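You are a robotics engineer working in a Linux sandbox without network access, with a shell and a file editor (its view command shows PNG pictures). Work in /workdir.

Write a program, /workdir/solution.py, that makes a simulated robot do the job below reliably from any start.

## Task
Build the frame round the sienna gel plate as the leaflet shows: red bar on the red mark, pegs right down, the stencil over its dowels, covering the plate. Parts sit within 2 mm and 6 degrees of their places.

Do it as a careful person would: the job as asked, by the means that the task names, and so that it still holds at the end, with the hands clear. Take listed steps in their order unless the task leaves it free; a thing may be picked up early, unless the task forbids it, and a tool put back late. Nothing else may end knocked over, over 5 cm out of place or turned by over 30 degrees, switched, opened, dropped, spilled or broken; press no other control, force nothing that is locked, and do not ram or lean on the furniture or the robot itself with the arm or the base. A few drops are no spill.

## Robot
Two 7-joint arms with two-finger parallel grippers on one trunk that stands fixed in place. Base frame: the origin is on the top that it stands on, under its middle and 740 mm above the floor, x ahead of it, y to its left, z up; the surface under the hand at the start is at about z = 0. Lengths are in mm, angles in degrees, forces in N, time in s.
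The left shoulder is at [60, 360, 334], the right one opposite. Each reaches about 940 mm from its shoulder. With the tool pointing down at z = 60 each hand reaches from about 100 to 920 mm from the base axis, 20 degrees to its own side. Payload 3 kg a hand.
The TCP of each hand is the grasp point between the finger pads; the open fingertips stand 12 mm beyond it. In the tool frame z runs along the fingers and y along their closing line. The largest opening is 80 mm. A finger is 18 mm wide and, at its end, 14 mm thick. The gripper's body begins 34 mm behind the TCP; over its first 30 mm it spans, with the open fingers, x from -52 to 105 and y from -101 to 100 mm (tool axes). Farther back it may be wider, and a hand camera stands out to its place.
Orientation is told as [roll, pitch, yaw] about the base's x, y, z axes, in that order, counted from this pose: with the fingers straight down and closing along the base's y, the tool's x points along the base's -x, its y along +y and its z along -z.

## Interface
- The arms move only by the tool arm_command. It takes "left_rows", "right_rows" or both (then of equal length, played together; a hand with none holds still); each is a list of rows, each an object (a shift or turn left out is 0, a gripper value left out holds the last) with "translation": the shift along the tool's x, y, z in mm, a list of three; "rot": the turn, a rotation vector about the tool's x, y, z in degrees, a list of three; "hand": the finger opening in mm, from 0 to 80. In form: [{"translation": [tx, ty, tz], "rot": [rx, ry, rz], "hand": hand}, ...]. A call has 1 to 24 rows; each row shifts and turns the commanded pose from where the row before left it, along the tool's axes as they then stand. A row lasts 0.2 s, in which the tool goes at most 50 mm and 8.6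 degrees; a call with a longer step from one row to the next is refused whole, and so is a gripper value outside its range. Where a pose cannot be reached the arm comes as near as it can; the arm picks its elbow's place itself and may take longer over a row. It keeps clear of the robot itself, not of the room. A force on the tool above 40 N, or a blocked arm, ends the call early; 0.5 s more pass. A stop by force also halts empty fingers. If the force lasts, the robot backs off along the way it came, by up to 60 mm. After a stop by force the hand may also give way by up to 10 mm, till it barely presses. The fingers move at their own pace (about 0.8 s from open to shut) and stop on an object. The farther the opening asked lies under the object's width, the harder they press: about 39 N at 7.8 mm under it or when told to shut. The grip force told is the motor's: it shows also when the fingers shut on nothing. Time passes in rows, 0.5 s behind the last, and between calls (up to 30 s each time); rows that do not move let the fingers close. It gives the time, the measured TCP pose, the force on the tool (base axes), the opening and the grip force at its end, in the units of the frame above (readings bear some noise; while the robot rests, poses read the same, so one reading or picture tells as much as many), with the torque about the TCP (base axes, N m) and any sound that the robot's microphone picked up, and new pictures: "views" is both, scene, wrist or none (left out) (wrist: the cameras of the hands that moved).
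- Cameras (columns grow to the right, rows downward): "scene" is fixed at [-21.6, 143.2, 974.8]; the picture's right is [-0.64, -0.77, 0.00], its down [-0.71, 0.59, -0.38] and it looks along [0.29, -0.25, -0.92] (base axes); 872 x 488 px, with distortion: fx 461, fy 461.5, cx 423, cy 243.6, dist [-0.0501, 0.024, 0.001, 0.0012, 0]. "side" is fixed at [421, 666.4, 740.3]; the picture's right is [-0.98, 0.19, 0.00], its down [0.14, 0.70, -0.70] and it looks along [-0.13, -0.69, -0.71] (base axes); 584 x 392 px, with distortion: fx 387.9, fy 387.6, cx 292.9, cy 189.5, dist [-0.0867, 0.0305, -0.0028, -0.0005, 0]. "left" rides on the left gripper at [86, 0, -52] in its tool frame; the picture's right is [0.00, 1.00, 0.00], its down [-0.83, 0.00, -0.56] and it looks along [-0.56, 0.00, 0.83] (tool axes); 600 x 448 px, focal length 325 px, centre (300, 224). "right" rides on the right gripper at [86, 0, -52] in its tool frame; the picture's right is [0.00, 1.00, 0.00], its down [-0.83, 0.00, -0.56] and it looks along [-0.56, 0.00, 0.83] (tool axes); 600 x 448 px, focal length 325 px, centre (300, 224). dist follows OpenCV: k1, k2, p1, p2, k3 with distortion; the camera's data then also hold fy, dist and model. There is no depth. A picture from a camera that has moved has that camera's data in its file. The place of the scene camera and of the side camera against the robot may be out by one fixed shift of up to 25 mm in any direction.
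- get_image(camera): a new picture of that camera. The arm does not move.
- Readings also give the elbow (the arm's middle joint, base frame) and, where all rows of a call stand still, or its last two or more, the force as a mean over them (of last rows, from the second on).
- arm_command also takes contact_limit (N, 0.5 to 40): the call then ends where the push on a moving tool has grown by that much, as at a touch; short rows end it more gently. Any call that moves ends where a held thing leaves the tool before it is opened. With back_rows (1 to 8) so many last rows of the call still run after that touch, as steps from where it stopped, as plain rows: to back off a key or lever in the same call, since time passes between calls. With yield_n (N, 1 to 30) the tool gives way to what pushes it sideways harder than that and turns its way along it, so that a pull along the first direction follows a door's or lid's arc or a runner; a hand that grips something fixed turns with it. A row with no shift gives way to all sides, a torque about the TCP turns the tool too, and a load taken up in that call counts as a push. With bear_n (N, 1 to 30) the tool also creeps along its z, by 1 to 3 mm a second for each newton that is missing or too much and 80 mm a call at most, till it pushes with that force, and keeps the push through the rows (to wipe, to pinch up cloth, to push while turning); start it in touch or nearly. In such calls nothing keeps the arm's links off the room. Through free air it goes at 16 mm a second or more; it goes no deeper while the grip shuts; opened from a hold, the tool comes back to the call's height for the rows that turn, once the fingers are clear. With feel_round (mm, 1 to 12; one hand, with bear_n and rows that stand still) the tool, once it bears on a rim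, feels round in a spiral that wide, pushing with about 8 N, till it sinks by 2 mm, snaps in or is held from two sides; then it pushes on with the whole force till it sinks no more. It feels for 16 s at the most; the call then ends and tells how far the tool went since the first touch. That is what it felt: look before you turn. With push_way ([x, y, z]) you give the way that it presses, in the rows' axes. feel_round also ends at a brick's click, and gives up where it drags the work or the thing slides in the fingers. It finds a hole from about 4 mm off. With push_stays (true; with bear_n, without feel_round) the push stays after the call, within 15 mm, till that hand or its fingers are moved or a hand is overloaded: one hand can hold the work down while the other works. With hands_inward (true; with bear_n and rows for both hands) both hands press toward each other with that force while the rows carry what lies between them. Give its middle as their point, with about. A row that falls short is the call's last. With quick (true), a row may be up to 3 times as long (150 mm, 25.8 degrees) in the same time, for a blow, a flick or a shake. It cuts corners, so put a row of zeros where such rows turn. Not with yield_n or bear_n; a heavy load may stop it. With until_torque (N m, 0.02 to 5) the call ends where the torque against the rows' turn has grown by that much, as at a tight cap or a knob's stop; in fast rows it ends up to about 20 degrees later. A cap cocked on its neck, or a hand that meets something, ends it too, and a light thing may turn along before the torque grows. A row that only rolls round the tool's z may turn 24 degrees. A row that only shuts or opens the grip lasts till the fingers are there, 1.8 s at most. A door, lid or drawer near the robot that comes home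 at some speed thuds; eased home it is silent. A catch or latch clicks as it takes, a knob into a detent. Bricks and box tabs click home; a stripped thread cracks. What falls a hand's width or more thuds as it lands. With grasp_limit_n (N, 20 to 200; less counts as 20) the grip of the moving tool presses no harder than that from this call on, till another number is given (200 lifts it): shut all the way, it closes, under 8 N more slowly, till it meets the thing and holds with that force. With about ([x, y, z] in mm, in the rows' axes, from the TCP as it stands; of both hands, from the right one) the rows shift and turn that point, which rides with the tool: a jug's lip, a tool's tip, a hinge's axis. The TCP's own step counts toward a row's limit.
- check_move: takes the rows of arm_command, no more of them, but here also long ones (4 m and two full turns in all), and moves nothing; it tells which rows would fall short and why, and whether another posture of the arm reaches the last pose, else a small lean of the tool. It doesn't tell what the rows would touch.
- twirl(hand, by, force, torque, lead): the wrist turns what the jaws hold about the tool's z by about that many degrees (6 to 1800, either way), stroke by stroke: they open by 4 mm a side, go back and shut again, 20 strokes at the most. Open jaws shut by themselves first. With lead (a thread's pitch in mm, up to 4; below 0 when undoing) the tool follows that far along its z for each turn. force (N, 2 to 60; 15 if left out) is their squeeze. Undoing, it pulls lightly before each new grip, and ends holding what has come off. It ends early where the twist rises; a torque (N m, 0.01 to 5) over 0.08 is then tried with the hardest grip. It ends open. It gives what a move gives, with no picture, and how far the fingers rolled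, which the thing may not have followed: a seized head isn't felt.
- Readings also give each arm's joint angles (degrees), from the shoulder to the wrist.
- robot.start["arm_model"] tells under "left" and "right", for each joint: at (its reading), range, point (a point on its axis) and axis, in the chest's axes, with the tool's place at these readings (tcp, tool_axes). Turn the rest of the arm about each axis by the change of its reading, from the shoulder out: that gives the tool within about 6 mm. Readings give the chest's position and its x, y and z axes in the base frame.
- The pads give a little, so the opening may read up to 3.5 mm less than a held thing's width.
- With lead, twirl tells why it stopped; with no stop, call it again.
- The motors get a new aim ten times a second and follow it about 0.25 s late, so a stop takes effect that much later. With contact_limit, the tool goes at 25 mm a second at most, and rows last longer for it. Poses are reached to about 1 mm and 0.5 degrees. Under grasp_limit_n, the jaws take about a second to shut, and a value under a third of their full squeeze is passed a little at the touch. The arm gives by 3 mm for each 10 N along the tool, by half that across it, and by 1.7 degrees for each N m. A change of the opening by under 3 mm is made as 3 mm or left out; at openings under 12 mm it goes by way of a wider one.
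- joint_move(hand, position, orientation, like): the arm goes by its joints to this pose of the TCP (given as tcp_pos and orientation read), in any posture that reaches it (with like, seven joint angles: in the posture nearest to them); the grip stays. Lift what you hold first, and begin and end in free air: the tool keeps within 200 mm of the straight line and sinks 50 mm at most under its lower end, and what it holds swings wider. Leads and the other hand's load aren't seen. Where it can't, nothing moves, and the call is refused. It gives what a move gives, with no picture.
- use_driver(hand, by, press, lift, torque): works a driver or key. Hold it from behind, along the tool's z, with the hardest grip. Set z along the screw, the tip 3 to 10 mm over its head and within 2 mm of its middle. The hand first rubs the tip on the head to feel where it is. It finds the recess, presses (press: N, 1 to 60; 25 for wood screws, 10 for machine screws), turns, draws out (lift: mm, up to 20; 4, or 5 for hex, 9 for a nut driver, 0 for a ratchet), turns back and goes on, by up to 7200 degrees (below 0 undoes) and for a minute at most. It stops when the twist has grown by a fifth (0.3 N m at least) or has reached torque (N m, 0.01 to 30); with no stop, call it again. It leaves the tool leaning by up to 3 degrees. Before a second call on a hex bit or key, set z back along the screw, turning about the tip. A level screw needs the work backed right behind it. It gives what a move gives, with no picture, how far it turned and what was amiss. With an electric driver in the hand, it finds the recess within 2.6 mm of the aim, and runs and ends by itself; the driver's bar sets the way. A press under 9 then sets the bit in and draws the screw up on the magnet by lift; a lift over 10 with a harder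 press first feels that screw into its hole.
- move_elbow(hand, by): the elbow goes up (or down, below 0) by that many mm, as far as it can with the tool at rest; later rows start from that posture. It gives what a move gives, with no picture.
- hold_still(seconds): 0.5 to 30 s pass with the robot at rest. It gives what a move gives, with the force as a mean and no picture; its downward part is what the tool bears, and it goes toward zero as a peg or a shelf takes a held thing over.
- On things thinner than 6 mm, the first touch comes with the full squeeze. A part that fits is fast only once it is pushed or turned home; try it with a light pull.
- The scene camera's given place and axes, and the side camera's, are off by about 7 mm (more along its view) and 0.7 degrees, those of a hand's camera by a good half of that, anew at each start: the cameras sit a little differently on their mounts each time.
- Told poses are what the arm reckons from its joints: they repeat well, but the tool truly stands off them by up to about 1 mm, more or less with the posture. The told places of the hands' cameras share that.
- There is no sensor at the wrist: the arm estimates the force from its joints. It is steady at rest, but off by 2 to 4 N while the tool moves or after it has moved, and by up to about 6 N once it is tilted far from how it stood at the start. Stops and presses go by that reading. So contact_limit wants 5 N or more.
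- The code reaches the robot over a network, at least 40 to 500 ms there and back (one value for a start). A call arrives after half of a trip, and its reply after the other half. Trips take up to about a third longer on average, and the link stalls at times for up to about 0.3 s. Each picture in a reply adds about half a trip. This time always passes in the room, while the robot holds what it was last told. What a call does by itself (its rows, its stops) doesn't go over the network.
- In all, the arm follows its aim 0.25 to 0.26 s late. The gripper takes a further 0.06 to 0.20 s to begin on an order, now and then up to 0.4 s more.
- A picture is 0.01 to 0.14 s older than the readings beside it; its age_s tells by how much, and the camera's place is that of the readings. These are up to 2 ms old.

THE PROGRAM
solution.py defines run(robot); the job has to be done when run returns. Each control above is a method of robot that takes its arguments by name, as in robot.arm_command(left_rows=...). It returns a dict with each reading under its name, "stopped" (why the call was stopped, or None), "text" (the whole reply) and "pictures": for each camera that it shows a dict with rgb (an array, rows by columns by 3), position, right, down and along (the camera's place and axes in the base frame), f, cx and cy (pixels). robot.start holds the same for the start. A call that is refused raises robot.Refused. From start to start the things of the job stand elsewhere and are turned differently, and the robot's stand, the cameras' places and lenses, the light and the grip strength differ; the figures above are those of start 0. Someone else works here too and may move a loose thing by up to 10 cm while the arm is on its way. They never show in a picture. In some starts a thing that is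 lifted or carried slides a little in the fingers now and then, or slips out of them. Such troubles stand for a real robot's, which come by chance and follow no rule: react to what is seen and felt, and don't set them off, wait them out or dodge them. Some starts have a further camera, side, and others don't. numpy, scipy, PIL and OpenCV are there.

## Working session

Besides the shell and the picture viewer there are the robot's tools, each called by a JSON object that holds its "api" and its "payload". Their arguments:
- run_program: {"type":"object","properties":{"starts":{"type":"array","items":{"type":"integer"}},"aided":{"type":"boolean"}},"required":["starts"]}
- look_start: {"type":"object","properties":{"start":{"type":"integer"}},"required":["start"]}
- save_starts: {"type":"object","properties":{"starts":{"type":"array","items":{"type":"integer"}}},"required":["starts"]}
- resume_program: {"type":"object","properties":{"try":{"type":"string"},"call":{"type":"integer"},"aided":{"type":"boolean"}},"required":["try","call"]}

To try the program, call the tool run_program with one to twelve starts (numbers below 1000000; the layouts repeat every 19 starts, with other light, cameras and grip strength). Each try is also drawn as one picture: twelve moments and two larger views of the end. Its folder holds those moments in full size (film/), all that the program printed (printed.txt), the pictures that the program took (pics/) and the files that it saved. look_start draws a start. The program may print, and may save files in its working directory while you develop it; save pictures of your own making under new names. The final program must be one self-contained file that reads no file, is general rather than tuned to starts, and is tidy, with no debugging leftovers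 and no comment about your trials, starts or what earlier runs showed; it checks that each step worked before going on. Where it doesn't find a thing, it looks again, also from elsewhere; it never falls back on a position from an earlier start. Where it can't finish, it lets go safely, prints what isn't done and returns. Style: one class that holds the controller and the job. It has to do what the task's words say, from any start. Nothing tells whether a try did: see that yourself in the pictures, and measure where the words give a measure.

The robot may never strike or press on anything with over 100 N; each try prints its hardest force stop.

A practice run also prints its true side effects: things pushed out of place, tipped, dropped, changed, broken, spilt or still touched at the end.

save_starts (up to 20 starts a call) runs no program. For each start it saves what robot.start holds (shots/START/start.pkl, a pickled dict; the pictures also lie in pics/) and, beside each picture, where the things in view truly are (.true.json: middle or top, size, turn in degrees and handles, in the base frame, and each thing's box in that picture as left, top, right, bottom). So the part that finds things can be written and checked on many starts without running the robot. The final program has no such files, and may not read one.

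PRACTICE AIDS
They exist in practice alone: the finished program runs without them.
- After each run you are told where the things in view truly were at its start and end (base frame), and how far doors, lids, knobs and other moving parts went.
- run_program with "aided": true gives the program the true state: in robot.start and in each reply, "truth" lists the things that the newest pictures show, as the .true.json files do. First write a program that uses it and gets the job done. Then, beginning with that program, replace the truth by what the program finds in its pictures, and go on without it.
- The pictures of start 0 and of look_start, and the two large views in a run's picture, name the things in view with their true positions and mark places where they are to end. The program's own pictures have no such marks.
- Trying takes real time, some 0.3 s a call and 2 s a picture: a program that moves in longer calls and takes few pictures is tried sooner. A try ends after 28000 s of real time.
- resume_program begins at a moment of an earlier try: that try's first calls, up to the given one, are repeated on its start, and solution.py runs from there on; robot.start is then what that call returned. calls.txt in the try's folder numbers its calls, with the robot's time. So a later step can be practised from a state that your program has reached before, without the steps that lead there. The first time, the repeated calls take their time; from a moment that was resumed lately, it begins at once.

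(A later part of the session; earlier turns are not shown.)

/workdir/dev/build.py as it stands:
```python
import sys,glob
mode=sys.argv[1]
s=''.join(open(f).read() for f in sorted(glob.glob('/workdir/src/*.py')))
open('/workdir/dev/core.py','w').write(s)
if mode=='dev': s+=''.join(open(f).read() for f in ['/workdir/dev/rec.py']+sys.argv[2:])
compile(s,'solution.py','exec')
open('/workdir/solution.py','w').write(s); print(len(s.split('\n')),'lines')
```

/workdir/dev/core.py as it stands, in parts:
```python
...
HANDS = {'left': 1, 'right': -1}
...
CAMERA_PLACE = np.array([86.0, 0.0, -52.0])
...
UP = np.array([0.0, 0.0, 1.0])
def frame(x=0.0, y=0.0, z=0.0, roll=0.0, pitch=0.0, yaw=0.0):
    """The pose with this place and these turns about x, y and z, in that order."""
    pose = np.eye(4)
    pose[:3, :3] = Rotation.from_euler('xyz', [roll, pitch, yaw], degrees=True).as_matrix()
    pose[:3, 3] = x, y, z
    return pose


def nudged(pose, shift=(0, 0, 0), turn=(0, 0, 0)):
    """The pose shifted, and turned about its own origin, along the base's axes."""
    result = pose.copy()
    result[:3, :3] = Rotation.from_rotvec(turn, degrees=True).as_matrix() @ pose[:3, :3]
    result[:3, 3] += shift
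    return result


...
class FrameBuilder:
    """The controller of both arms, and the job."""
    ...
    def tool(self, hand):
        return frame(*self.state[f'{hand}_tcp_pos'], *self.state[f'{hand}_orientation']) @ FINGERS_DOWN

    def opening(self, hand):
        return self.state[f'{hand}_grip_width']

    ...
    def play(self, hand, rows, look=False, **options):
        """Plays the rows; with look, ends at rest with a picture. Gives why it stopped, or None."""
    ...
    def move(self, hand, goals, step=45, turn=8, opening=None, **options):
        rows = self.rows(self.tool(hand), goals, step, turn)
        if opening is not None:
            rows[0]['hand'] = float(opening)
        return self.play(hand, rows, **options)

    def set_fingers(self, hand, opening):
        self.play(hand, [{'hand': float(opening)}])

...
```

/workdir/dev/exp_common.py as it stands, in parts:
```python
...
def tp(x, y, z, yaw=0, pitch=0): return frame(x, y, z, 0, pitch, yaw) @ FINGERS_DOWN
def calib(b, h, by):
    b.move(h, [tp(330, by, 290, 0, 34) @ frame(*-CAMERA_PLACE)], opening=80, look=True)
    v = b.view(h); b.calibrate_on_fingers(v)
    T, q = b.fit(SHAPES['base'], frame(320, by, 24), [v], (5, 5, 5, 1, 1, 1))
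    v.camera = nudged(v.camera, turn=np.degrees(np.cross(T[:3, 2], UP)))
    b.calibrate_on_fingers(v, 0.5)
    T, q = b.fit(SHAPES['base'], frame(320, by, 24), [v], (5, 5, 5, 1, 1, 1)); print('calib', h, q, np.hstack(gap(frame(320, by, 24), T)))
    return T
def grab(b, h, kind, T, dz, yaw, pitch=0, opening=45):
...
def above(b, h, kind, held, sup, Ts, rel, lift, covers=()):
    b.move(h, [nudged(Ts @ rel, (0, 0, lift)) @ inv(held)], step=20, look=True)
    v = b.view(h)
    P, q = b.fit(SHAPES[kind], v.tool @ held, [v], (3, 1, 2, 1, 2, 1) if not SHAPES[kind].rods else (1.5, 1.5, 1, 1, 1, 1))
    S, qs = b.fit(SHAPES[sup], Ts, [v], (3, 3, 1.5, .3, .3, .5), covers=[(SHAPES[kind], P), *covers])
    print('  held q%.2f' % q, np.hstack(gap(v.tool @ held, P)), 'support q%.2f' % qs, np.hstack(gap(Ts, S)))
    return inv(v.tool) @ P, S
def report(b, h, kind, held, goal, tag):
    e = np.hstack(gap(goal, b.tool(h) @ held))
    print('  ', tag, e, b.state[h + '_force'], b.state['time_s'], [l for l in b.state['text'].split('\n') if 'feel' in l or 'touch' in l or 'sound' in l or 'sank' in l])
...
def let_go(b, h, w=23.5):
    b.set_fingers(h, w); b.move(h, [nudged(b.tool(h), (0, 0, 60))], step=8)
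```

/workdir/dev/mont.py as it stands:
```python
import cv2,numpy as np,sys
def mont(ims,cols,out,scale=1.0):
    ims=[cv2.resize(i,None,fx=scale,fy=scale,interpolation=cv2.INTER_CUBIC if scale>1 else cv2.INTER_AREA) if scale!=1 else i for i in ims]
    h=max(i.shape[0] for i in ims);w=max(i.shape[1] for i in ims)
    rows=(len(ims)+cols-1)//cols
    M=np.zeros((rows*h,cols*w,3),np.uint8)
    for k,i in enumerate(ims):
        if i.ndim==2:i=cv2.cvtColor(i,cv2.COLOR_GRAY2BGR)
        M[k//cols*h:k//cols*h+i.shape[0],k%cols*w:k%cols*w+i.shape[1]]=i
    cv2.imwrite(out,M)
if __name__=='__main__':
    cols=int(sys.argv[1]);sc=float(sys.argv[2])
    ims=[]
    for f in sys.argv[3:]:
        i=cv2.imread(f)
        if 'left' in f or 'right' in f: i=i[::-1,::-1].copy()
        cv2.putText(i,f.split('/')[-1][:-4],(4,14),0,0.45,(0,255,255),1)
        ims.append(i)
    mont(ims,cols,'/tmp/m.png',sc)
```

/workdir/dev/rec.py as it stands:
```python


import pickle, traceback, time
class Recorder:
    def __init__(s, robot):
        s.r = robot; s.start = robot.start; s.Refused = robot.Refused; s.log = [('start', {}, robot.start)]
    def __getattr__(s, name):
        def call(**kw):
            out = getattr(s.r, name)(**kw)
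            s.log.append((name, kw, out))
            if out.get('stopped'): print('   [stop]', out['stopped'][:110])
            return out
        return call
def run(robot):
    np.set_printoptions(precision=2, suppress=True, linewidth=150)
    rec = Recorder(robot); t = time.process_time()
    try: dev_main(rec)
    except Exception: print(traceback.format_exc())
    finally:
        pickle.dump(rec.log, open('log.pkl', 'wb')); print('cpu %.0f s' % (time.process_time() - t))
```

```bash
cd /workdir && ls shots shots/0 shots/0/pics && python dev/mont.py 2 1 shots/7/pics/000_scene.png shots/12/pics/000_scene.png shots/15/pics/000_scene.png shots/14/pics/000_scene.png && python - <<'E'
import json,glob
for s in range(19):
    T={}
    for f in glob.glob(f'shots/{s}/pics/*.true.json'):
        d=json.load(open(f))
        L=d if isinstance(d,list) else d.get('things',d)
        for t in L:
            T[(t['name'],tuple(round(x) for x in t['centre']))]=t
    print('---',s)
    print('; '.join(f"{k[0].split()[-2][:4] if 'bar' in k[0] else k[0].split()[-1][:5]} {k[1]} y{t['yaw']:.0f}" + (f" t{t['tilt']:.0f}" if t.get('tilt',0)>1 else '') for k,t in sorted(T.items()) if any(w in k[0] for w in ('bar','peg','dowel','stencil','base','leaflet'))))
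E
```

```text
shots:
0
1
10
11
12
13
14
15
16
17
18
19
2
20
26
3
38
4
45
5
6
7
8
9

shots/0:
pics
start.pkl

shots/0/pics:
000_left.json
000_left.png
000_left.true.json
000_right.json
000_right.png
000_right.true.json
000_scene.json
000_scene.png
000_scene.true.json
000_side.json
000_side.png
000_side.true.json
--- 0
side (385, -167, 22) y-92; side (385, 183, 22) y-88; leafl (620, 8, 133) y-90; stenc (351, 309, 19) y-145; base (320, 8, 26) y-90; fron (385, -227, 20) y1; back (385, -287, 20) y-1; dowel (232, 155, 30) y81; dowel (245, 258, 30) y-90; peg (245, -317, 30) y-90; peg (245, -267, 30) y-90; peg (245, -217, 30) y-90; peg (245, -167, 30) y-90
--- 1
side (385, -267, 22) y-92; side (385, 83, 22) y-88; leafl (620, -92, 133) y-90; stenc (344, 220, 19) y-35; base (320, -92, 26) y-90; fron (385, -327, 20) y1; back (385, -387, 20) y-1; dowel (150, 188, 18) y4; dowel (168, 52, 18) y78; peg (245, -417, 30) y-90; peg (245, -367, 30) y-90; peg (245, -317, 30) y-90; peg (245, -267, 30) y-90
--- 2
side (358, -173, 22) y85; side (385, 183, 22) y-88; leafl (619, -3, 133) y-91; stenc (410, 287, 19) y77; base (320, 8, 26) y-90; fron (385, -227, 20) y1; back (383, -320, 20) y-22; dowel (245, 198, 30) y-90; dowel (288, 304, 30) y9; peg (245, -317, 30) y-90; peg (245, -267, 30) y-90; peg (245, -217, 30) y-90; peg (245, -167, 30) y-90
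--- 3
side (385, -167, 22) y-92; side (385, 183, 22) y-88; leafl (620, 8, 133) y-90; stenc (422, 298, 19) y-49; base (320, 8, 26) y-90; fron (385, -227, 20) y1; back (385, -287, 20) y-1; dowel (206, 153, 30) y176; dowel (219, 264, 30) y-11; peg (245, -317, 30) y-90; peg (245, -267, 30) y-90; peg (245, -217, 30) y-90; peg (245, -167, 30) y-90
--- 4
side (385, -167, 22) y-92; side (385, 183, 22) y-88; leafl (620, 8, 133) y-90; stenc (430, 303, 19) y15; fron (385, -227, 20) y1; back (421, -318, 20) y149; dowel (170, 147, 18) y-137; dowel (258, 301, 30) y-134; peg (245, -317, 30) y-90; peg (245, -267, 30) y-90; peg (245, -217, 30) y-90; peg (245, -167, 30) y-90
--- 5
side (385, -167, 22) y-92; side (385, 183, 22) y-88; leafl (620, 8, 133) y-90; stenc (393, 297, 19) y-89; base (320, 8, 26) y-90; fron (385, -227, 20) y1; back (385, -287, 20) y-1; dowel (271, 203, 30) y-175; dowel (282, 299, 30) y34; peg (245, -317, 30) y-90; peg (245, -267, 30) y-90; peg (245, -217, 30) y-90; peg (245, -167, 30) y-90
--- 6
side (383, 203, 22) y91; side (385, -167, 22) y-92; leafl (620, 8, 133) y-90; stenc (397, 323, 19) y148; base (320, 8, 26) y-90; fron (385, -227, 20) y1; back (385, -287, 20) y-1; dowel (245, 258, 30) y-90; dowel (263, 212, 30) y85; peg (245, -317, 30) y-90; peg (245, -267, 30) y-90; peg (245, -217, 30) y-90; peg (245, -167, 30) y-90
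--- 7
side (370, 174, 22) y-94; side (385, -167, 22) y-92; leafl (620, 8, 133) y-90; stenc (393, 297, 19) y-89; base (320, 8, 26) y-90; fron (385, -227, 20) y1; back (385, -287, 20) y-1; dowel (187, 173, 6) y-92 t90; dowel (187, 294, 18) y-29; peg (245, -317, 30) y-90; peg (245, -267, 30) y-90; peg (245, -217, 30) y-90; peg (245, -167, 30) y-90
--- 8
side (381, 170, 22) y-85; side (385, -167, 22) y-92; leafl (620, 8, 133) y-90; stenc (356, 312, 19) y-148; base (320, 8, 26) y-90; fron (385, -227, 20) y1; back (401, -292, 20) y15; dowel (158, 142, 18) y-83; dowel (188, 283, 18) y80; peg (245, -317, 30) y-90; peg (245, -267, 30) y-90; peg (245, -217, 30) y-90; peg (245, -167, 30) y-90
--- 9
side (385, -167, 22) y-92; side (385, 183, 22) y-88; leafl (620, 8, 133) y-90; stenc (413, 316, 19) y-159; base (320, 8, 26) y-90; fron (385, -227, 20) y1; back (385, -287, 20) y-1; dowel (195, 173, 18) y-33; dowel (289, 298, 30) y103; peg (245, -317, 30) y-90; peg (245, -267, 30) y-90; peg (245, -217, 30) y-90; peg (245, -167, 30) y-90
--- 10
side (367, 210, 22) y93; side (385, -167, 22) y-92; leafl (620, 8, 133) y-90; stenc (408, 346, 27) y-11 t17; base (320, 8, 26) y-90; fron (385, -227, 20) y1; back (419, -301, 20) y-171; dowel (167, 273, 18) y1; dowel (171, 174, 18) y99; peg (245, -317, 30) y-90; peg (245, -267, 30) y-90; peg (245, -217, 30) y-90; peg (245, -167, 30) y-90
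--- 11
side (385, 183, 22) y-88; side (403, -167, 22) y97; leafl (620, 8, 133) y-90; stenc (403, 301, 19) y99; base (320, 8, 26) y-90; fron (385, -227, 20) y1; back (385, -287, 20) y-1; dowel (214, 154, 30) y-22; dowel (234, 292, 30) y-59; peg (245, -317, 30) y-90; peg (245, -267, 30) y-90; peg (245, -217, 30) y-90; peg (245, -167, 30) y-90
--- 12
side (385, -167, 22) y-92; side (385, 183, 22) y-88; leafl (620, 8, 133) y-90; stenc (424, 362, 22) y1 t15; fron (385, -227, 20) y1; back (385, -287, 20) y-1; dowel (240, 297, 30) y-136; dowel (284, 222, 30) y-55; peg (245, -317, 30) y-90; peg (245, -267, 30) y-90; peg (245, -217, 30) y-90; peg (245, -167, 30) y-90
--- 13
side (385, -167, 22) y-92; side (385, 183, 22) y-88; leafl (620, 8, 133) y-90; stenc (415, 303, 19) y-140; base (320, 8, 26) y-90; fron (385, -227, 20) y1; back (385, -287, 20) y-1; dowel (148, 141, 18) y-40; dowel (198, 258, 18) y-14; peg (245, -317, 30) y-90; peg (245, -267, 30) y-90; peg (245, -217, 30) y-90; peg (245, -167, 30) y-90
--- 14
side (385, -267, 22) y-92; side (420, 118, 22) y-96; leafl (620, -92, 133) y-90; stenc (486, 219, 19) y94; base (320, -92, 26) y-90; fron (385, -327, 20) y1; back (414, -418, 20) y161; dowel (245, 98, 30) y-90; dowel (279, 202, 30) y-7; peg (245, -417, 30) y-90; peg (245, -367, 30) y-90; peg (245, -317, 30) y-90; peg (245, -267, 30) y-90
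--- 15
side (385, -267, 22) y-92; side (385, 83, 22) y-88; leafl (620, -92, 133) y-90; stenc (404, 191, 19) y-85; base (320, -92, 26) y-90; fron (385, -327, 20) y1; back (385, -387, 20) y-1; dowel (170, 205, 18) y47; dowel (177, 57, 18) y35; peg (245, -367, 30) y-90; peg (245, -317, 30) y-90; peg (245, -267, 30) y-90; peg (258, -455, 30) y46
--- 16
side (385, -317, 22) y-92; side (385, 33, 22) y-88; leafl (620, -142, 133) y-90; stenc (438, 151, 19) y8; base (320, -142, 26) y-90; fron (385, -377, 20) y1; back (385, -437, 20) y-1; dowel (154, 22, 18) y72; dowel (279, 143, 30) y37; peg (245, -467, 30) y-90; peg (245, -417, 30) y-90; peg (245, -367, 30) y-90; peg (245, -317, 30) y-90
--- 17
side (385, -267, 22) y-92; side (385, 83, 22) y-88; leafl (620, -92, 133) y-90; stenc (425, 232, 19) y65; base (320, -92, 26) y-90; fron (385, -327, 20) y1; back (421, -392, 20) y-12; dowel (150, 58, 18) y111; dowel (187, 163, 18) y167; peg (245, -417, 30) y-90; peg (245, -367, 30) y-90; peg (245, -317, 30) y-90; peg (245, -267, 30) y-90
--- 18
side (385, -167, 22) y-92; side (385, 183, 22) y-88; leafl (620, 8, 133) y-90; stenc (393, 297, 19) y-89; fron (385, -227, 20) y1; back (431, -327, 20) y7; dowel (186, 268, 6) y-89 t90; dowel (254, 163, 30) y104; peg (245, -317, 30) y-90; peg (245, -267, 30) y-90; peg (245, -217, 30) y-90; peg (245, -167, 30) y-90
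```

View /tmp/m.png

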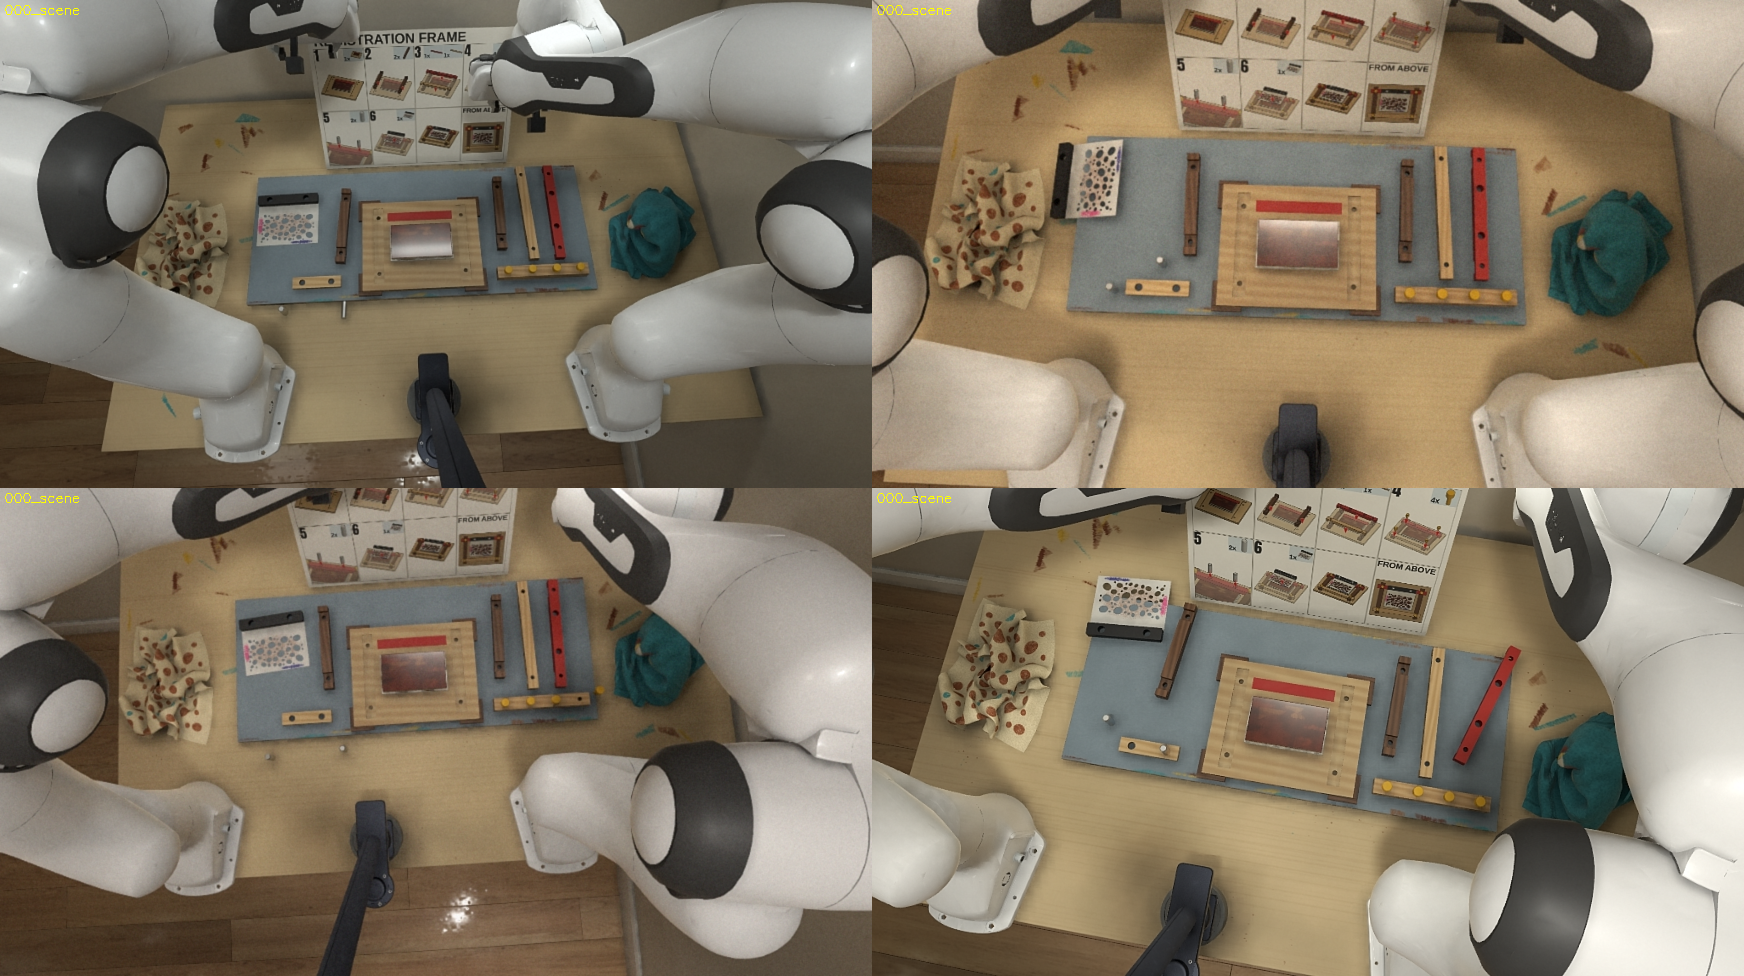

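```bash
cd /workdir && cat > dev/exp7.py <<'E'

def tr(b, *names):
    print('  truth', [(t['name'][:10], t['centre'], t['tilt']) for t in b.state['truth'] if any(n in t['name'] for n in names)])
def rod(b, h, kind, T, dz, yaw, pitch, sup, S, rel, lift, yaw2=None):
    b.move(h, [tp(330, T[1, 3], 150, yaw, pitch)])
    held = grab(b, h, kind, T, dz + pitch * .08, yaw, pitch, 30)
    R = b.tool(h) @ held; rel = rel.copy(); rel[:3, :3] = S[:3, :3].T @ R[:3, :3]
    b.move(h, [nudged(S @ rel, (0, 0, 60)) @ inv(held)], step=25)
    held, S = above(b, h, kind, held, sup, S, rel, lift + 4)
    goal = S @ rel
    b.move(h, [nudged(goal, (0, 0, lift)) @ inv(held)], step=2); report(b, h, kind, held, goal, 'pre')
    b.play(h, [{}] * 3, bear_n=12, feel_round=3, **({'push_way': (-UP @ b.tool(h)[:3, :3]).tolist()} if pitch else {})); report(b, h, kind, held, goal, 'feel')
    b.set_fingers(h, 26); b.move(h, [nudged(b.tool(h), (0, 0, 25))], step=8, look=True); tr(b, kind)
    top = 17.5 if kind == 'peg' else 18
    p = goal[:3, 3]
    b.move(h, [tp(p[0], p[1], p[2] + top + 12.3 + 14, yaw)], opening=0); b.set_fingers(h, 0)
    b.move(h, [tp(p[0], p[1], p[2] + top + 12.3 + 4, yaw)], step=2)
    b.play(h, [{}] * 12, bear_n=20); print('press', b.tool(h)[:3, 3] - p - [0, 0, top + 12.3], b.state[h + '_force'], b.state['text'][:200].replace('\n', ' | '))
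    b.move(h, [nudged(b.tool(h), (0, 0, 40))], step=10, opening=40, look=True); tr(b, kind, 'red')
def dev_main(robot):
    b = FrameBuilder(robot); by = 8
    B = calib(b, 'right', by); B = frame(319.8, 8.2, 24)
    bars = {1: ('red bar', B @ frame(64, 0, 8, yaw=90)), -1: ('pale bar', B @ frame(-64, 0, 8, yaw=90))}
    b.move('right', [tp(400, -540, 300, -30)]); b.move('left', [tp(430, 250, 300)]); calib(b, 'left', by)
    for h, py, sx, sy, pitch, yaw in (('left', -167, 1, 1, 0, -45), ('left', -217, -1, -1, 0, -45), ('right', -267, 1, -1, 30, 0), ('right', -317, -1, 1, 30, 0)):
        if py == -267: b.move('left', [tp(400, 0, 200), tp(400, 540, 300, 30)])
        rod(b, h, 'peg', frame(245, py, 29.5), 18.6, yaw, pitch, *bars[sx], frame(90 * sy, 0, 2.5), 25)
    h = 'right'
    for (x, y), s in (((232, 155), -1), ((245, 258), 1)):
        rod(b, h, 'dowel', frame(x, y, 30), 13.5, 60, 0, *bars[1], frame(40 * s, 0, 10), 18)
    b.move(h, [tp(380, 200, 200, 35)])
    held = grab(b, h, 'stencil', frame(378, 270.5, 18, yaw=35), 9.5, 35, 0, 36)
    S = bars[1][1]; rel = frame(0, 0, 14)
    b.move(h, [nudged(S @ rel, (0, 0, 60)) @ inv(held)], step=25, look=True)
    held, S = above(b, h, 'stencil', held, 'red bar', S, frame(0, 28, 14), 28)
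    goal = S @ rel
    b.move(h, [nudged(goal, (0, 0, 28)) @ inv(held), nudged(goal, (0, 0, 22)) @ inv(held)], step=4, look=True); report(b, h, 'stencil', held, goal, 'pre')
    b.play(h, [{}] * 3, bear_n=10, feel_round=3); report(b, h, 'stencil', held, goal, 'feel')
    b.play(h, [], look=True); tr(b, 'stencil', 'dowel')
    let_go(b, h, 32)
    b.move(h, [tp(330, by, 290, 0, 34) @ frame(*-CAMERA_PLACE)], opening=80, look=True); tr(b, '')
E
python dev/build.py dev dev/exp_common.py dev/exp7.py
```

```text
418 lines
```

{"api": "resume_program", "payload": {"try": "runs/015_start0", "call": 62, "aided": true}}

```text
start 0: the program ran to its end; ended at 407 s after 121 calls; force stops 0; side effects: none; picture: runs/017_start0/film.png
truly, at the start (base frame, mm): dark side bar middle [385.0, 183.0, 22.0], turned -88.0 degrees; dark side bar middle [385.0, -167.0, 22.0], turned -92.0 degrees; pale front bar middle [385.0, -227.0, 20.0], turned 1.0 degrees; red back bar middle [385.0, -287.0, 20.0], turned -1.0 degrees; yellow peg middle [245.0, -167.0, 30.0], turned -90.0 degrees; yellow peg middle [245.0, -217.0, 30.0], turned -90.0 degrees; yellow peg middle [245.0, -267.0, 30.0], turned -90.0 degrees; yellow peg middle [245.0, -317.0, 30.0], turned -90.0 degrees; register dowel middle [232.0, 155.0, 30.0], turned 81.0 degrees; register dowel middle [245.0, 258.0, 30.0], turned -90.0 degrees; framed pebble stencil middle [351.0, 309.0, 19.0], turned -145.0 degrees; frame leaflet middle [620.0, 8.0, 133.0], turned -90.0 degrees; frame project board middle [355.0, 8.0, 16.0], turned -90.0 degrees; gel plate base middle [320.0, 8.0, 26.0], turned -90.0 degrees; teal t-shirt middle [329.0, -496.0, 32.0], its own corners (two of the hem, then the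 upper outer ends) [[241.0, -504.0, 2.0], [314.0, -491.0, 1.0], [374.0, -594.0, 1.0], [270.0, -420.0, 1.0]], the middle of its top edge [416.0, -519.0, 2.0], 21% lying open
truly, at the end (base frame, mm): dark side bar middle [320.0, 98.0, 31.0], turned -90.0 degrees; dark side bar middle [320.0, -82.0, 31.0], turned -90.0 degrees; pale front bar middle [256.0, 8.0, 32.0], turned 90.0 degrees; red back bar middle [384.0, 8.0, 32.0], turned 90.0 degrees; yellow peg middle [384.0, 98.0, 37.0], turned -90.0 degrees; yellow peg middle [256.0, -82.0, 34.0], turned -89.0 degrees; yellow peg middle [384.0, -82.0, 34.0], turned -90.0 degrees; yellow peg middle [255.0, 98.0, 34.0], turned -97.0 degrees; register dowel middle [384.0, -32.0, 42.0], turned 62.0 degrees; register dowel middle [384.0, 49.0, 45.0], turned -86.0 degrees; framed pebble stencil middle [337.0, 9.0, 47.0], turned -91.0 degrees; gel plate base middle [320.0, 8.0, 26.0], turned -90.0 degrees; frame project board middle [355.0, 8.0, 16.0], turned -90.0 degrees; frame leaflet middle [620.0, 8.0, 133.0], turned -90.0 degrees; spotted cloth middle [332.0, 521.0, 15.0], its own corners [[468.0, 591.0, 1.0], [253.0, 601.0, 1.0], [205.0, 443.0, 1.0], [448.0, 453.0, 2.0]], 38% lying open
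on: [0.3, -0.4, 29.6] | left_force: [-0.3, -1.1, -0.5] | left_mean force: [-0.31, -1.11, -0.59] | left_wrist_torque: [0.18, 0.01, 0.05] | left_g
  truth [('red back b', [383.0, 8.0, 32.0], 0), ('register d', [383.0, -32.0, 42.0], 1), ('register d', [245.0, 258.0, 30.0], 0)]
see dowel 0.65 [-0.58  0.22 -0.36 -0.21 -0.15 -0.  ]
grip 11.0 39.0
  held q0.80 [-0.15  0.21 -0.09 -0.38 -0.33 -0.  ] support q0.69 [-0.93 -0.69  0.24 -0.12 -0.09  0.16]
   pre [-0.22  0.49 18.39  0.25  0.05  0.25] [1.8, -0.2, -0.5] 347.5 []
   feel [ 1.25  2.53  6.19 -0.01  0.2   0.15] [-0.6, -0.3, 5.0] 365.0 ['the right tool went since the first touch: [0.6, 1.7, -6.6]']
  truth [('register d', [383.0, -31.0, 42.0], 1), ('register d', [384.0, 49.0, 50.0], 3)]
press [1.66 0.87 2.44] [-3.1, -3.1, 19.6] time_s: 375.8 | left_tcp_pos: [402.1, 538.1, 303.6] | left_orientation: [0.3, -0.4, 29.7] | left_force: [-1.2, -0.9, -0.4] | left_mean force: [-1.16, -0.93, -0.41] | left_wrist_torque: [0.07, -0.17, 0.03] | left_
  truth [('red back b', [384.0, 9.0, 32.0], 0), ('register d', [384.0, -31.0, 42.0], 1), ('register d', [384.0, 49.0, 45.0], 5)]
see stencil 0.93 [-0.53  0.17  0.35 -0.11 -0.05 -0.05]
grip 21.1 39.6
  held q0.78 [ 0.29 -0.15  0.46  0.08 -0.14 -0.06] support q0.56 [-0.97  0.46  0.15 -0.04 -0.05  0.3 ]
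   pre [ 0.01 -0.51 22.76  0.1  -0.31  0.09] [0.2, 2.4, -2.1] 395.4 []
   [stop] stopped in row 3 (right hand): it sank and bears again, or is held from two sides; the commanded pose is now t
   feel [ 0.79  0.24  0.66 -0.2  -0.21 -0.91] [0.1, 0.2, -0.7] 399.0 ['the right tool went since the first touch: [0.4, 0.2, -21.7]', 'stopped in row 3 (right hand): it sank and bears again, or is held from two sides; the commanded pose is now the measured one']
  truth [('register d', [384.0, -32.0, 42.0], 1), ('register d', [384.0, 49.0, 45.0], 5), ('framed peb', [337.0, 9.0, 47.0], 0)]
Traceback (most recent call last):
  File "solution.py", line 325, in run
    try: dev_main(rec)
         ~~~~~~~~^^^^^
  File "solution.py", line 417, in dev_main
    b.move(h, [tp(330, by, 290, 0, 34) @ frame(*-CAMERA_PLACE)], opening=80, look=True); tr(b, '')
                                                                                         ~~^^^^^^^
  File "solution.py", line 379, in tr
    print('  truth', [(t['name'][:10], t['centre'], t['tilt']) for t in b.state['truth'] if any(n in t['name'] for n in names)])
                                                    ~^^^^^^^^
KeyError: 'tilt'

cpu 2 s
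```

```bash
cd /workdir && cut -c1-230 runs/017_start0/printed.txt | head -80
```

```text
calib right 0.6012149096285362 [-0.22  0.38 -0.68  0.05 -0.01  0.03]
calib left 0.6122032914054822 [-0.09 -0.03  0.76 -0.16  0.    0.05]
see peg 0.51 [ 0.   -0.08 -0.42  0.17  0.14  0.  ]
grip 14.5 38.4
  held q0.62 [-0.03 -0.18 -0.06  0.22 -0.07 -0.  ] support q0.82 [-0.21 -0.47  0.37 -0.12 -0.09  0.01]
   pre [ 0.    0.21 24.73  0.34  0.02 -0.01] [1.0, -1.3, -0.3] 156.1 []
   [stop] stopped in row 3 (left hand): it sank and bears again, or is held from two sides; the commanded pose is now th
   feel [ 1.1  -0.49  2.53  0.34  0.02 -0.01] [-1.7, 1.5, 4.5] 161.3 ['the left tool went since the first touch: [0.6, 0.1, -13.4]', 'stopped in row 3 (left hand): it sank and bears again, or is held from two sides; the commanded 
  truth [('yellow peg', [384.0, 98.0, 38.0], 1), ('yellow peg', [245.0, -217.0, 30.0], 0)]
press [ 1.53 -0.13  2.81] [-3.3, 2.4, 19.3] time_s: 171.7 | left_tcp_pos: [385.1, 97.6, 67.3] | left_orientation: [0.1, -0.2, -45.1] | left_force: [-3.3, 2.4, 19.3] | left_mean force: [-3.19, 2.34, 18.79] | left_wrist_torque: [0.2
  truth [('red back b', [384.0, 8.0, 32.0], 0), ('yellow peg', [384.0, 97.0, 37.0], 2), ('yellow peg', [245.0, -217.0, 30.0], 0)]
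see peg 0.47 [-0.09 -0.31 -0.35  0.18  0.11  0.  ]
grip 14.7 38.6
  held q0.40 [ 0.5  -0.28 -0.09  0.21 -0.04 -0.  ] support q0.80 [-0.38 -0.26  0.89  0.08 -0.22  0.03]
   pre [ 1.14  0.57 25.29 -0.15 -0.25 -0.02] [1.3, -0.4, -0.8] 188.4 []
   [stop] stopped in row 3 (left hand): it sank and bears again, or is held from two sides; the commanded pose is now th
   feel [-0.1   0.18 14.29 -0.43 -0.1  -0.23] [0.8, -1.6, -1.1] 196.2 ['the left tool went since the first touch: [-1.1, 1.1, -5.3]', 'stopped in row 3 (left hand): it sank and bears again, or is held from two sides; the commanded
  truth [('yellow peg', [384.0, 98.0, 37.0], 2), ('yellow peg', [255.0, -81.0, 50.0], 1), ('yellow peg', [245.0, -267.0, 30.0], 0), ('yellow peg', [245.0, -317.0, 30.0], 0)]
press [ 0.45 -1.14 -1.97] [-3.5, 4.2, 20.0] time_s: 206.5 | left_tcp_pos: [255.9, -83.2, 63.1] | left_orientation: [-0.2, -0.2, -44.9] | left_force: [-3.5, 4.2, 20.0] | left_mean force: [-3.1, 3.49, 16.18] | left_wrist_torque: [-0
  truth [('red back b', [384.0, 8.0, 32.0], 0), ('yellow peg', [384.0, 98.0, 37.0], 2), ('yellow peg', [256.0, -82.0, 34.0], 0), ('yellow peg', [245.0, -267.0, 30.0], 0), ('yellow peg', [245.0, -317.0, 30.0], 0)]
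see peg 0.63 [ 0.23 -0.18 -0.2  -0.15 -0.09  0.  ]
grip 14.3 39.1
  held q0.55 [-0.66 -0.23 -0.14 -0.32 -0.01 -0.  ] support q0.84 [-0.15 -0.54 -0.54  0.06 -0.13  0.06]
   pre [ 0.27  0.06 24.47 -0.03 -0.18 -0.06] [-0.6, 1.2, -1.0] 228.8 []
   [stop] stopped in row 3 (right hand): it sank and bears again, or is held from two sides; the commanded pose is now t
   feel [-0.04 -0.01 -0.92 -0.47  0.12 -0.11] [-0.8, 1.0, -1.7] 235.2 ['the right tool went since the first touch: [-0.2, 0.0, -19.3]', 'stopped in row 3 (right hand): it sank and bears again, or is held from two sides; the comman
  truth [('yellow peg', [256.0, -82.0, 34.0], 0), ('yellow peg', [384.0, -82.0, 34.0], 1), ('yellow peg', [245.0, -317.0, 30.0], 0)]
press [ 0.26 -0.15 -0.77] [-7.5, -3.6, 19.2] time_s: 245.6 | left_tcp_pos: [402.1, 538.1, 303.6] | left_orientation: [0.3, -0.4, 29.7] | left_force: [-0.6, -0.8, -1.6] | left_mean force: [-0.62, -0.83, -1.58] | left_wrist_torque: 
  truth [('red back b', [384.0, 8.0, 32.0], 0), ('yellow peg', [256.0, -82.0, 34.0], 0), ('yellow peg', [384.0, -82.0, 34.0], 0), ('yellow peg', [245.0, -317.0, 30.0], 0)]
see peg 0.55 [ 0.12  0.31 -0.26 -0.2  -0.16  0.  ]
grip 14.3 38.6
  held q0.34 [-1.13 -0.05 -0.22 -0.   -0.08  0.  ] support q0.75 [ 0.23 -0.45  0.2  -0.05 -0.05 -0.  ]
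   pre [ 0.3   0.31 24.99  0.05 -0.13 -0.1 ] [0.4, 1.3, -2.1] 264.3 []
   [stop] stopped in row 3 (right hand): it sank and bears again, or is held from two sides; the commanded pose is now t
   feel [ 2.95 -2.04 14.53  2.03  0.79 -0.36] [2.0, 0.3, 0.2] 279.2 ['the right tool went since the first touch: [2.8, -3.2, -8.5]', 'stopped in row 3 (right hand): it sank and bears again, or is held from two sides; the commanded
  truth [('yellow peg', [257.0, -83.0, 34.0], 0), ('yellow peg', [385.0, -83.0, 34.0], 0), ('yellow peg', [256.0, 96.0, 48.0], 4)]
press [ 1.26  2.25 -1.62] [-0.5, -5.6, 21.2] time_s: 289.7 | left_tcp_pos: [402.1, 538.1, 303.6] | left_orientation: [0.3, -0.4, 29.6] | left_force: [0.5, -1.0, -0.6] | left_mean force: [0.47, -1.09, -0.68] | left_wrist_torque: [0
  truth [('red back b', [384.0, 8.0, 32.0], 0), ('yellow peg', [384.0, 98.0, 37.0], 2), ('yellow peg', [257.0, -83.0, 34.0], 0), ('yellow peg', [385.0, -82.0, 34.0], 0), ('yellow peg', [256.0, 97.0, 34.0], 0)]
see dowel 0.61 [-0.54  0.33 -0.48  0.28  0.57  0.  ]
grip 11.0 39.1
  held q0.81 [ 0.79 -0.37  0.08 -0.31 -0.02  0.  ] support q0.61 [ 0.11 -0.12 -0.25 -0.03 -0.04  0.33]
   pre [-0.34  0.55 17.83 -0.33 -0.07 -0.33] [-1.2, -2.0, -2.8] 307.4 []
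   [stop] stopped in row 3 (right hand): it sank and bears again, or is held from two sides; the commanded pose is now t
   feel [-2.23 -0.08  8.33 -0.05 -0.58 -0.13] [1.0, 0.0, -3.9] 319.7 ['the right tool went since the first touch: [-2.4, -0.7, -4.7]', 'stopped in row 3 (right hand): it sank and bears again, or is held from two sides; the command
  truth [('register d', [383.0, -32.0, 50.0], 0), ('register d', [245.0, 258.0, 30.0], 0)]
press [1.27 0.81 0.03] [-1.1, -5.7, 22.2] time_s: 329.8 | left_tcp_pos: [402.1, 538.1, 303.6] | left_orientation: [0.3, -0.4, 29.6] | left_force: [-0.3, -1.1, -0.5] | left_mean force: [-0.31, -1.11, -0.59] | left_wrist_torque: [0.
  truth [('red back b', [383.0, 8.0, 32.0], 0), ('register d', [383.0, -32.0, 42.0], 1), ('register d', [245.0, 258.0, 30.0], 0)]
see dowel 0.65 [-0.58  0.22 -0.36 -0.21 -0.15 -0.  ]
grip 11.0 39.0
  held q0.80 [-0.15  0.21 -0.09 -0.38 -0.33 -0.  ] support q0.69 [-0.93 -0.69  0.24 -0.12 -0.09  0.16]
   pre [-0.22  0.49 18.39  0.25  0.05  0.25] [1.8, -0.2, -0.5] 347.5 []
   feel [ 1.25  2.53  6.19 -0.01  0.2   0.15] [-0.6, -0.3, 5.0] 365.0 ['the right tool went since the first touch: [0.6, 1.7, -6.6]']
  truth [('register d', [383.0, -31.0, 42.0], 1), ('register d', [384.0, 49.0, 50.0], 3)]
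press [1.66 0.87 2.44] [-3.1, -3.1, 19.6] time_s: 375.8 | left_tcp_pos: [402.1, 538.1, 303.6] | left_orientation: [0.3, -0.4, 29.7] | left_force: [-1.2, -0.9, -0.4] | left_mean force: [-1.16, -0.93, -0.41] | left_wrist_torque: [0.
  truth [('red back b', [384.0, 9.0, 32.0], 0), ('register d', [384.0, -31.0, 42.0], 1), ('register d', [384.0, 49.0, 45.0], 5)]
see stencil 0.93 [-0.53  0.17  0.35 -0.11 -0.05 -0.05]
grip 21.1 39.6
  held q0.78 [ 0.29 -0.15  0.46  0.08 -0.14 -0.06] support q0.56 [-0.97  0.46  0.15 -0.04 -0.05  0.3 ]
   pre [ 0.01 -0.51 22.76  0.1  -0.31  0.09] [0.2, 2.4, -2.1] 395.4 []
   [stop] stopped in row 3 (right hand): it sank and bears again, or is held from two sides; the commanded pose is now t
   feel [ 0.79  0.24  0.66 -0.2  -0.21 -0.91] [0.1, 0.2, -0.7] 399.0 ['the right tool went since the first touch: [0.4, 0.2, -21.7]', 'stopped in row 3 (right hand): it sank and bears again, or is held from two sides; the commande
  truth [('register d', [384.0, -32.0, 42.0], 1), ('register d', [384.0, 49.0, 45.0], 5), ('framed peb', [337.0, 9.0, 47.0], 0)]
Traceback (most recent call last):
  File "solution.py", line 325, in run
    try: dev_main(rec)
         ~~~~~~~~^^^^^
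  File "solution.py", line 417, in dev_main
    b.move(h, [tp(330, by, 290, 0, 34) @ frame(*-CAMERA_PLACE)], opening=80, look=True); tr(b, '')
                                                                                         ~~^^^^^^^
  File "solution.py", line 379, in tr
    print('  truth', [(t['name'][:10], t['centre'], t['tilt']) for t in b.state['truth'] if any(n in t['name'] for n in names)])
                                                    ~^^^^^^^^
KeyError: 'tilt'

cpu 2 s
```

View /workdir/runs/017_start0/film.png

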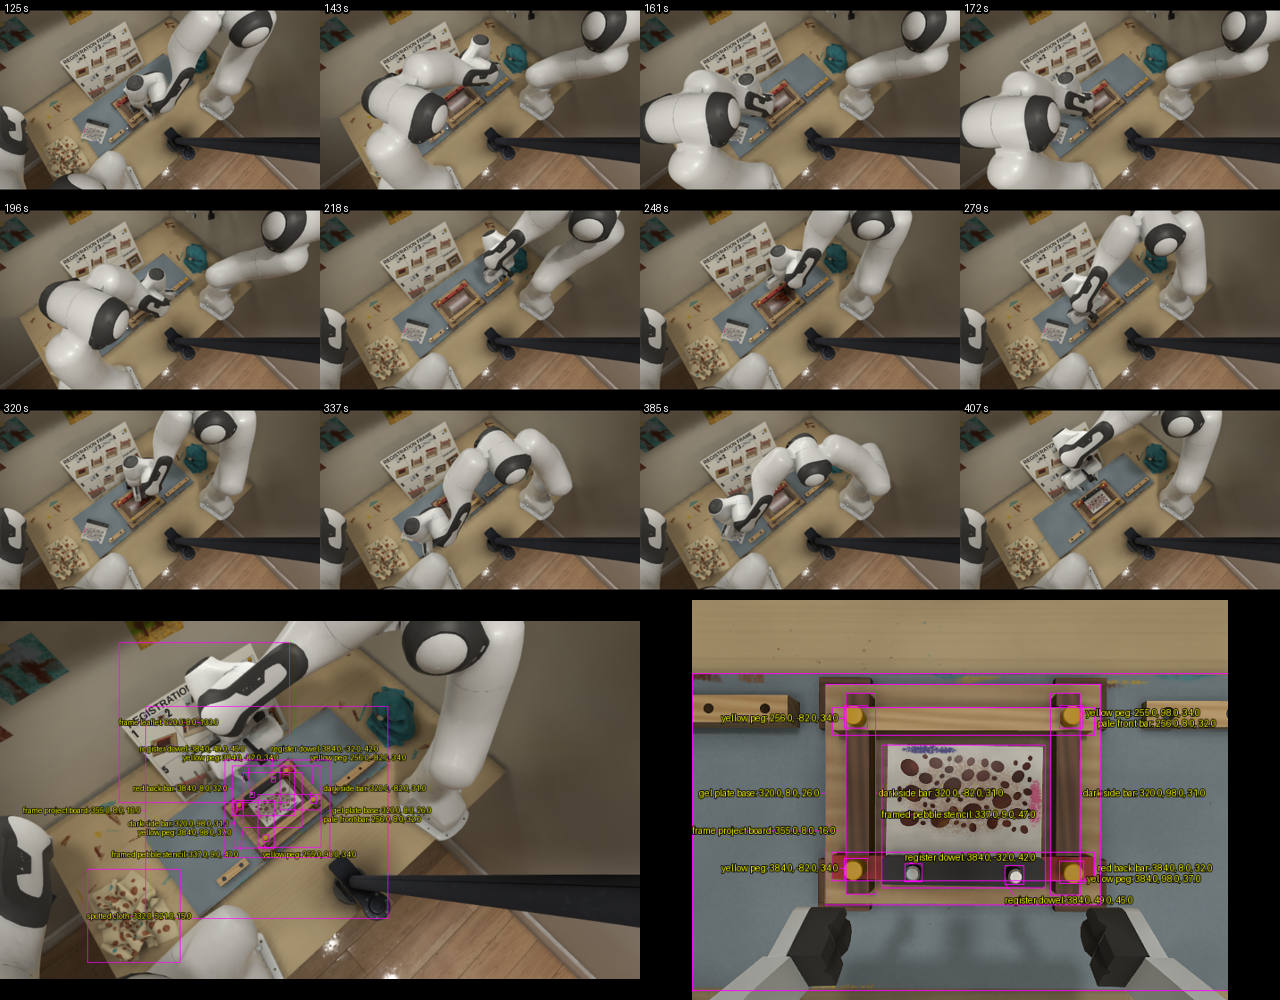

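```bash
cd /workdir; grep -n "feel_round\|bear_n" runs/017_start0/calls.txt | cut -c1-170; head -3 runs/017_start0/calls.txt | cut -c1-200
cat > dev/exp8.py <<'E'

def dev_main(robot):
    b = FrameBuilder(robot)
    h = min(HANDS, key=lambda h: b.tool(h)[2, 3])
    T0 = b.tool(h); print(h, T0[:3, 3], b.opening(h))
    n = 21 if b.opening(h) < 12.5 else 28
    for k in range(1, n):
        b.play(h, [{'translation': (-UP @ T0[:3, :3] * 1.1).tolist()}, {}, {}])
        print('%.1f' % (-1.1 * k), b.tool(h)[:3, 3] - T0[:3, 3], b.state[h + '_mean force'], b.state[h + '_wrist_torque'])
        if b.state[h + '_force'][2] > 30: break
    b.set_fingers(h, 26); b.move(h, [nudged(b.tool(h), (0, 0, 25))], step=8, look=True)
    print([(t['name'][:10], t['centre'], t.get('tilt')) for t in b.state['truth'] if 'peg' in t['name'] or 'dowel' in t['name']])
E
python dev/build.py dev dev/exp_common.py dev/exp8.py
```

```text
1 3.2 s arm_command
2 4.7 s arm_command
3 7.3 s arm_command
389 lines
```

```bash
cd /workdir && python - <<'E'
import pickle
L=pickle.load(open('runs/017_start0/log.pkl','rb'))
for i,(n,k,r) in enumerate(L):
    if 'feel_round' in k: print(i,i+62,r['time_s'], L[i-1][2]['time_s'])
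E
sed -n '66,74p' runs/017_start0/calls.txt; wc -l runs/017_start0/calls.txt
```

```text
14 76 161.3 156.1
31 93 196.2 188.4
49 111 235.2 228.8
66 128 279.2 264.3
83 145 319.7 307.4
100 162 365.0 347.5
117 179 399.0 395.4
66 139.9 s arm_command
67 142.7 s arm_command
68 144.6 s arm_command
69 146.0 s arm_command
70 147.4 s arm_command
71 148.5 s arm_command
72 150.2 s arm_command
73 153.2 s arm_command
74 154.9 s arm_command
183 runs/017_start0/calls.txt
```

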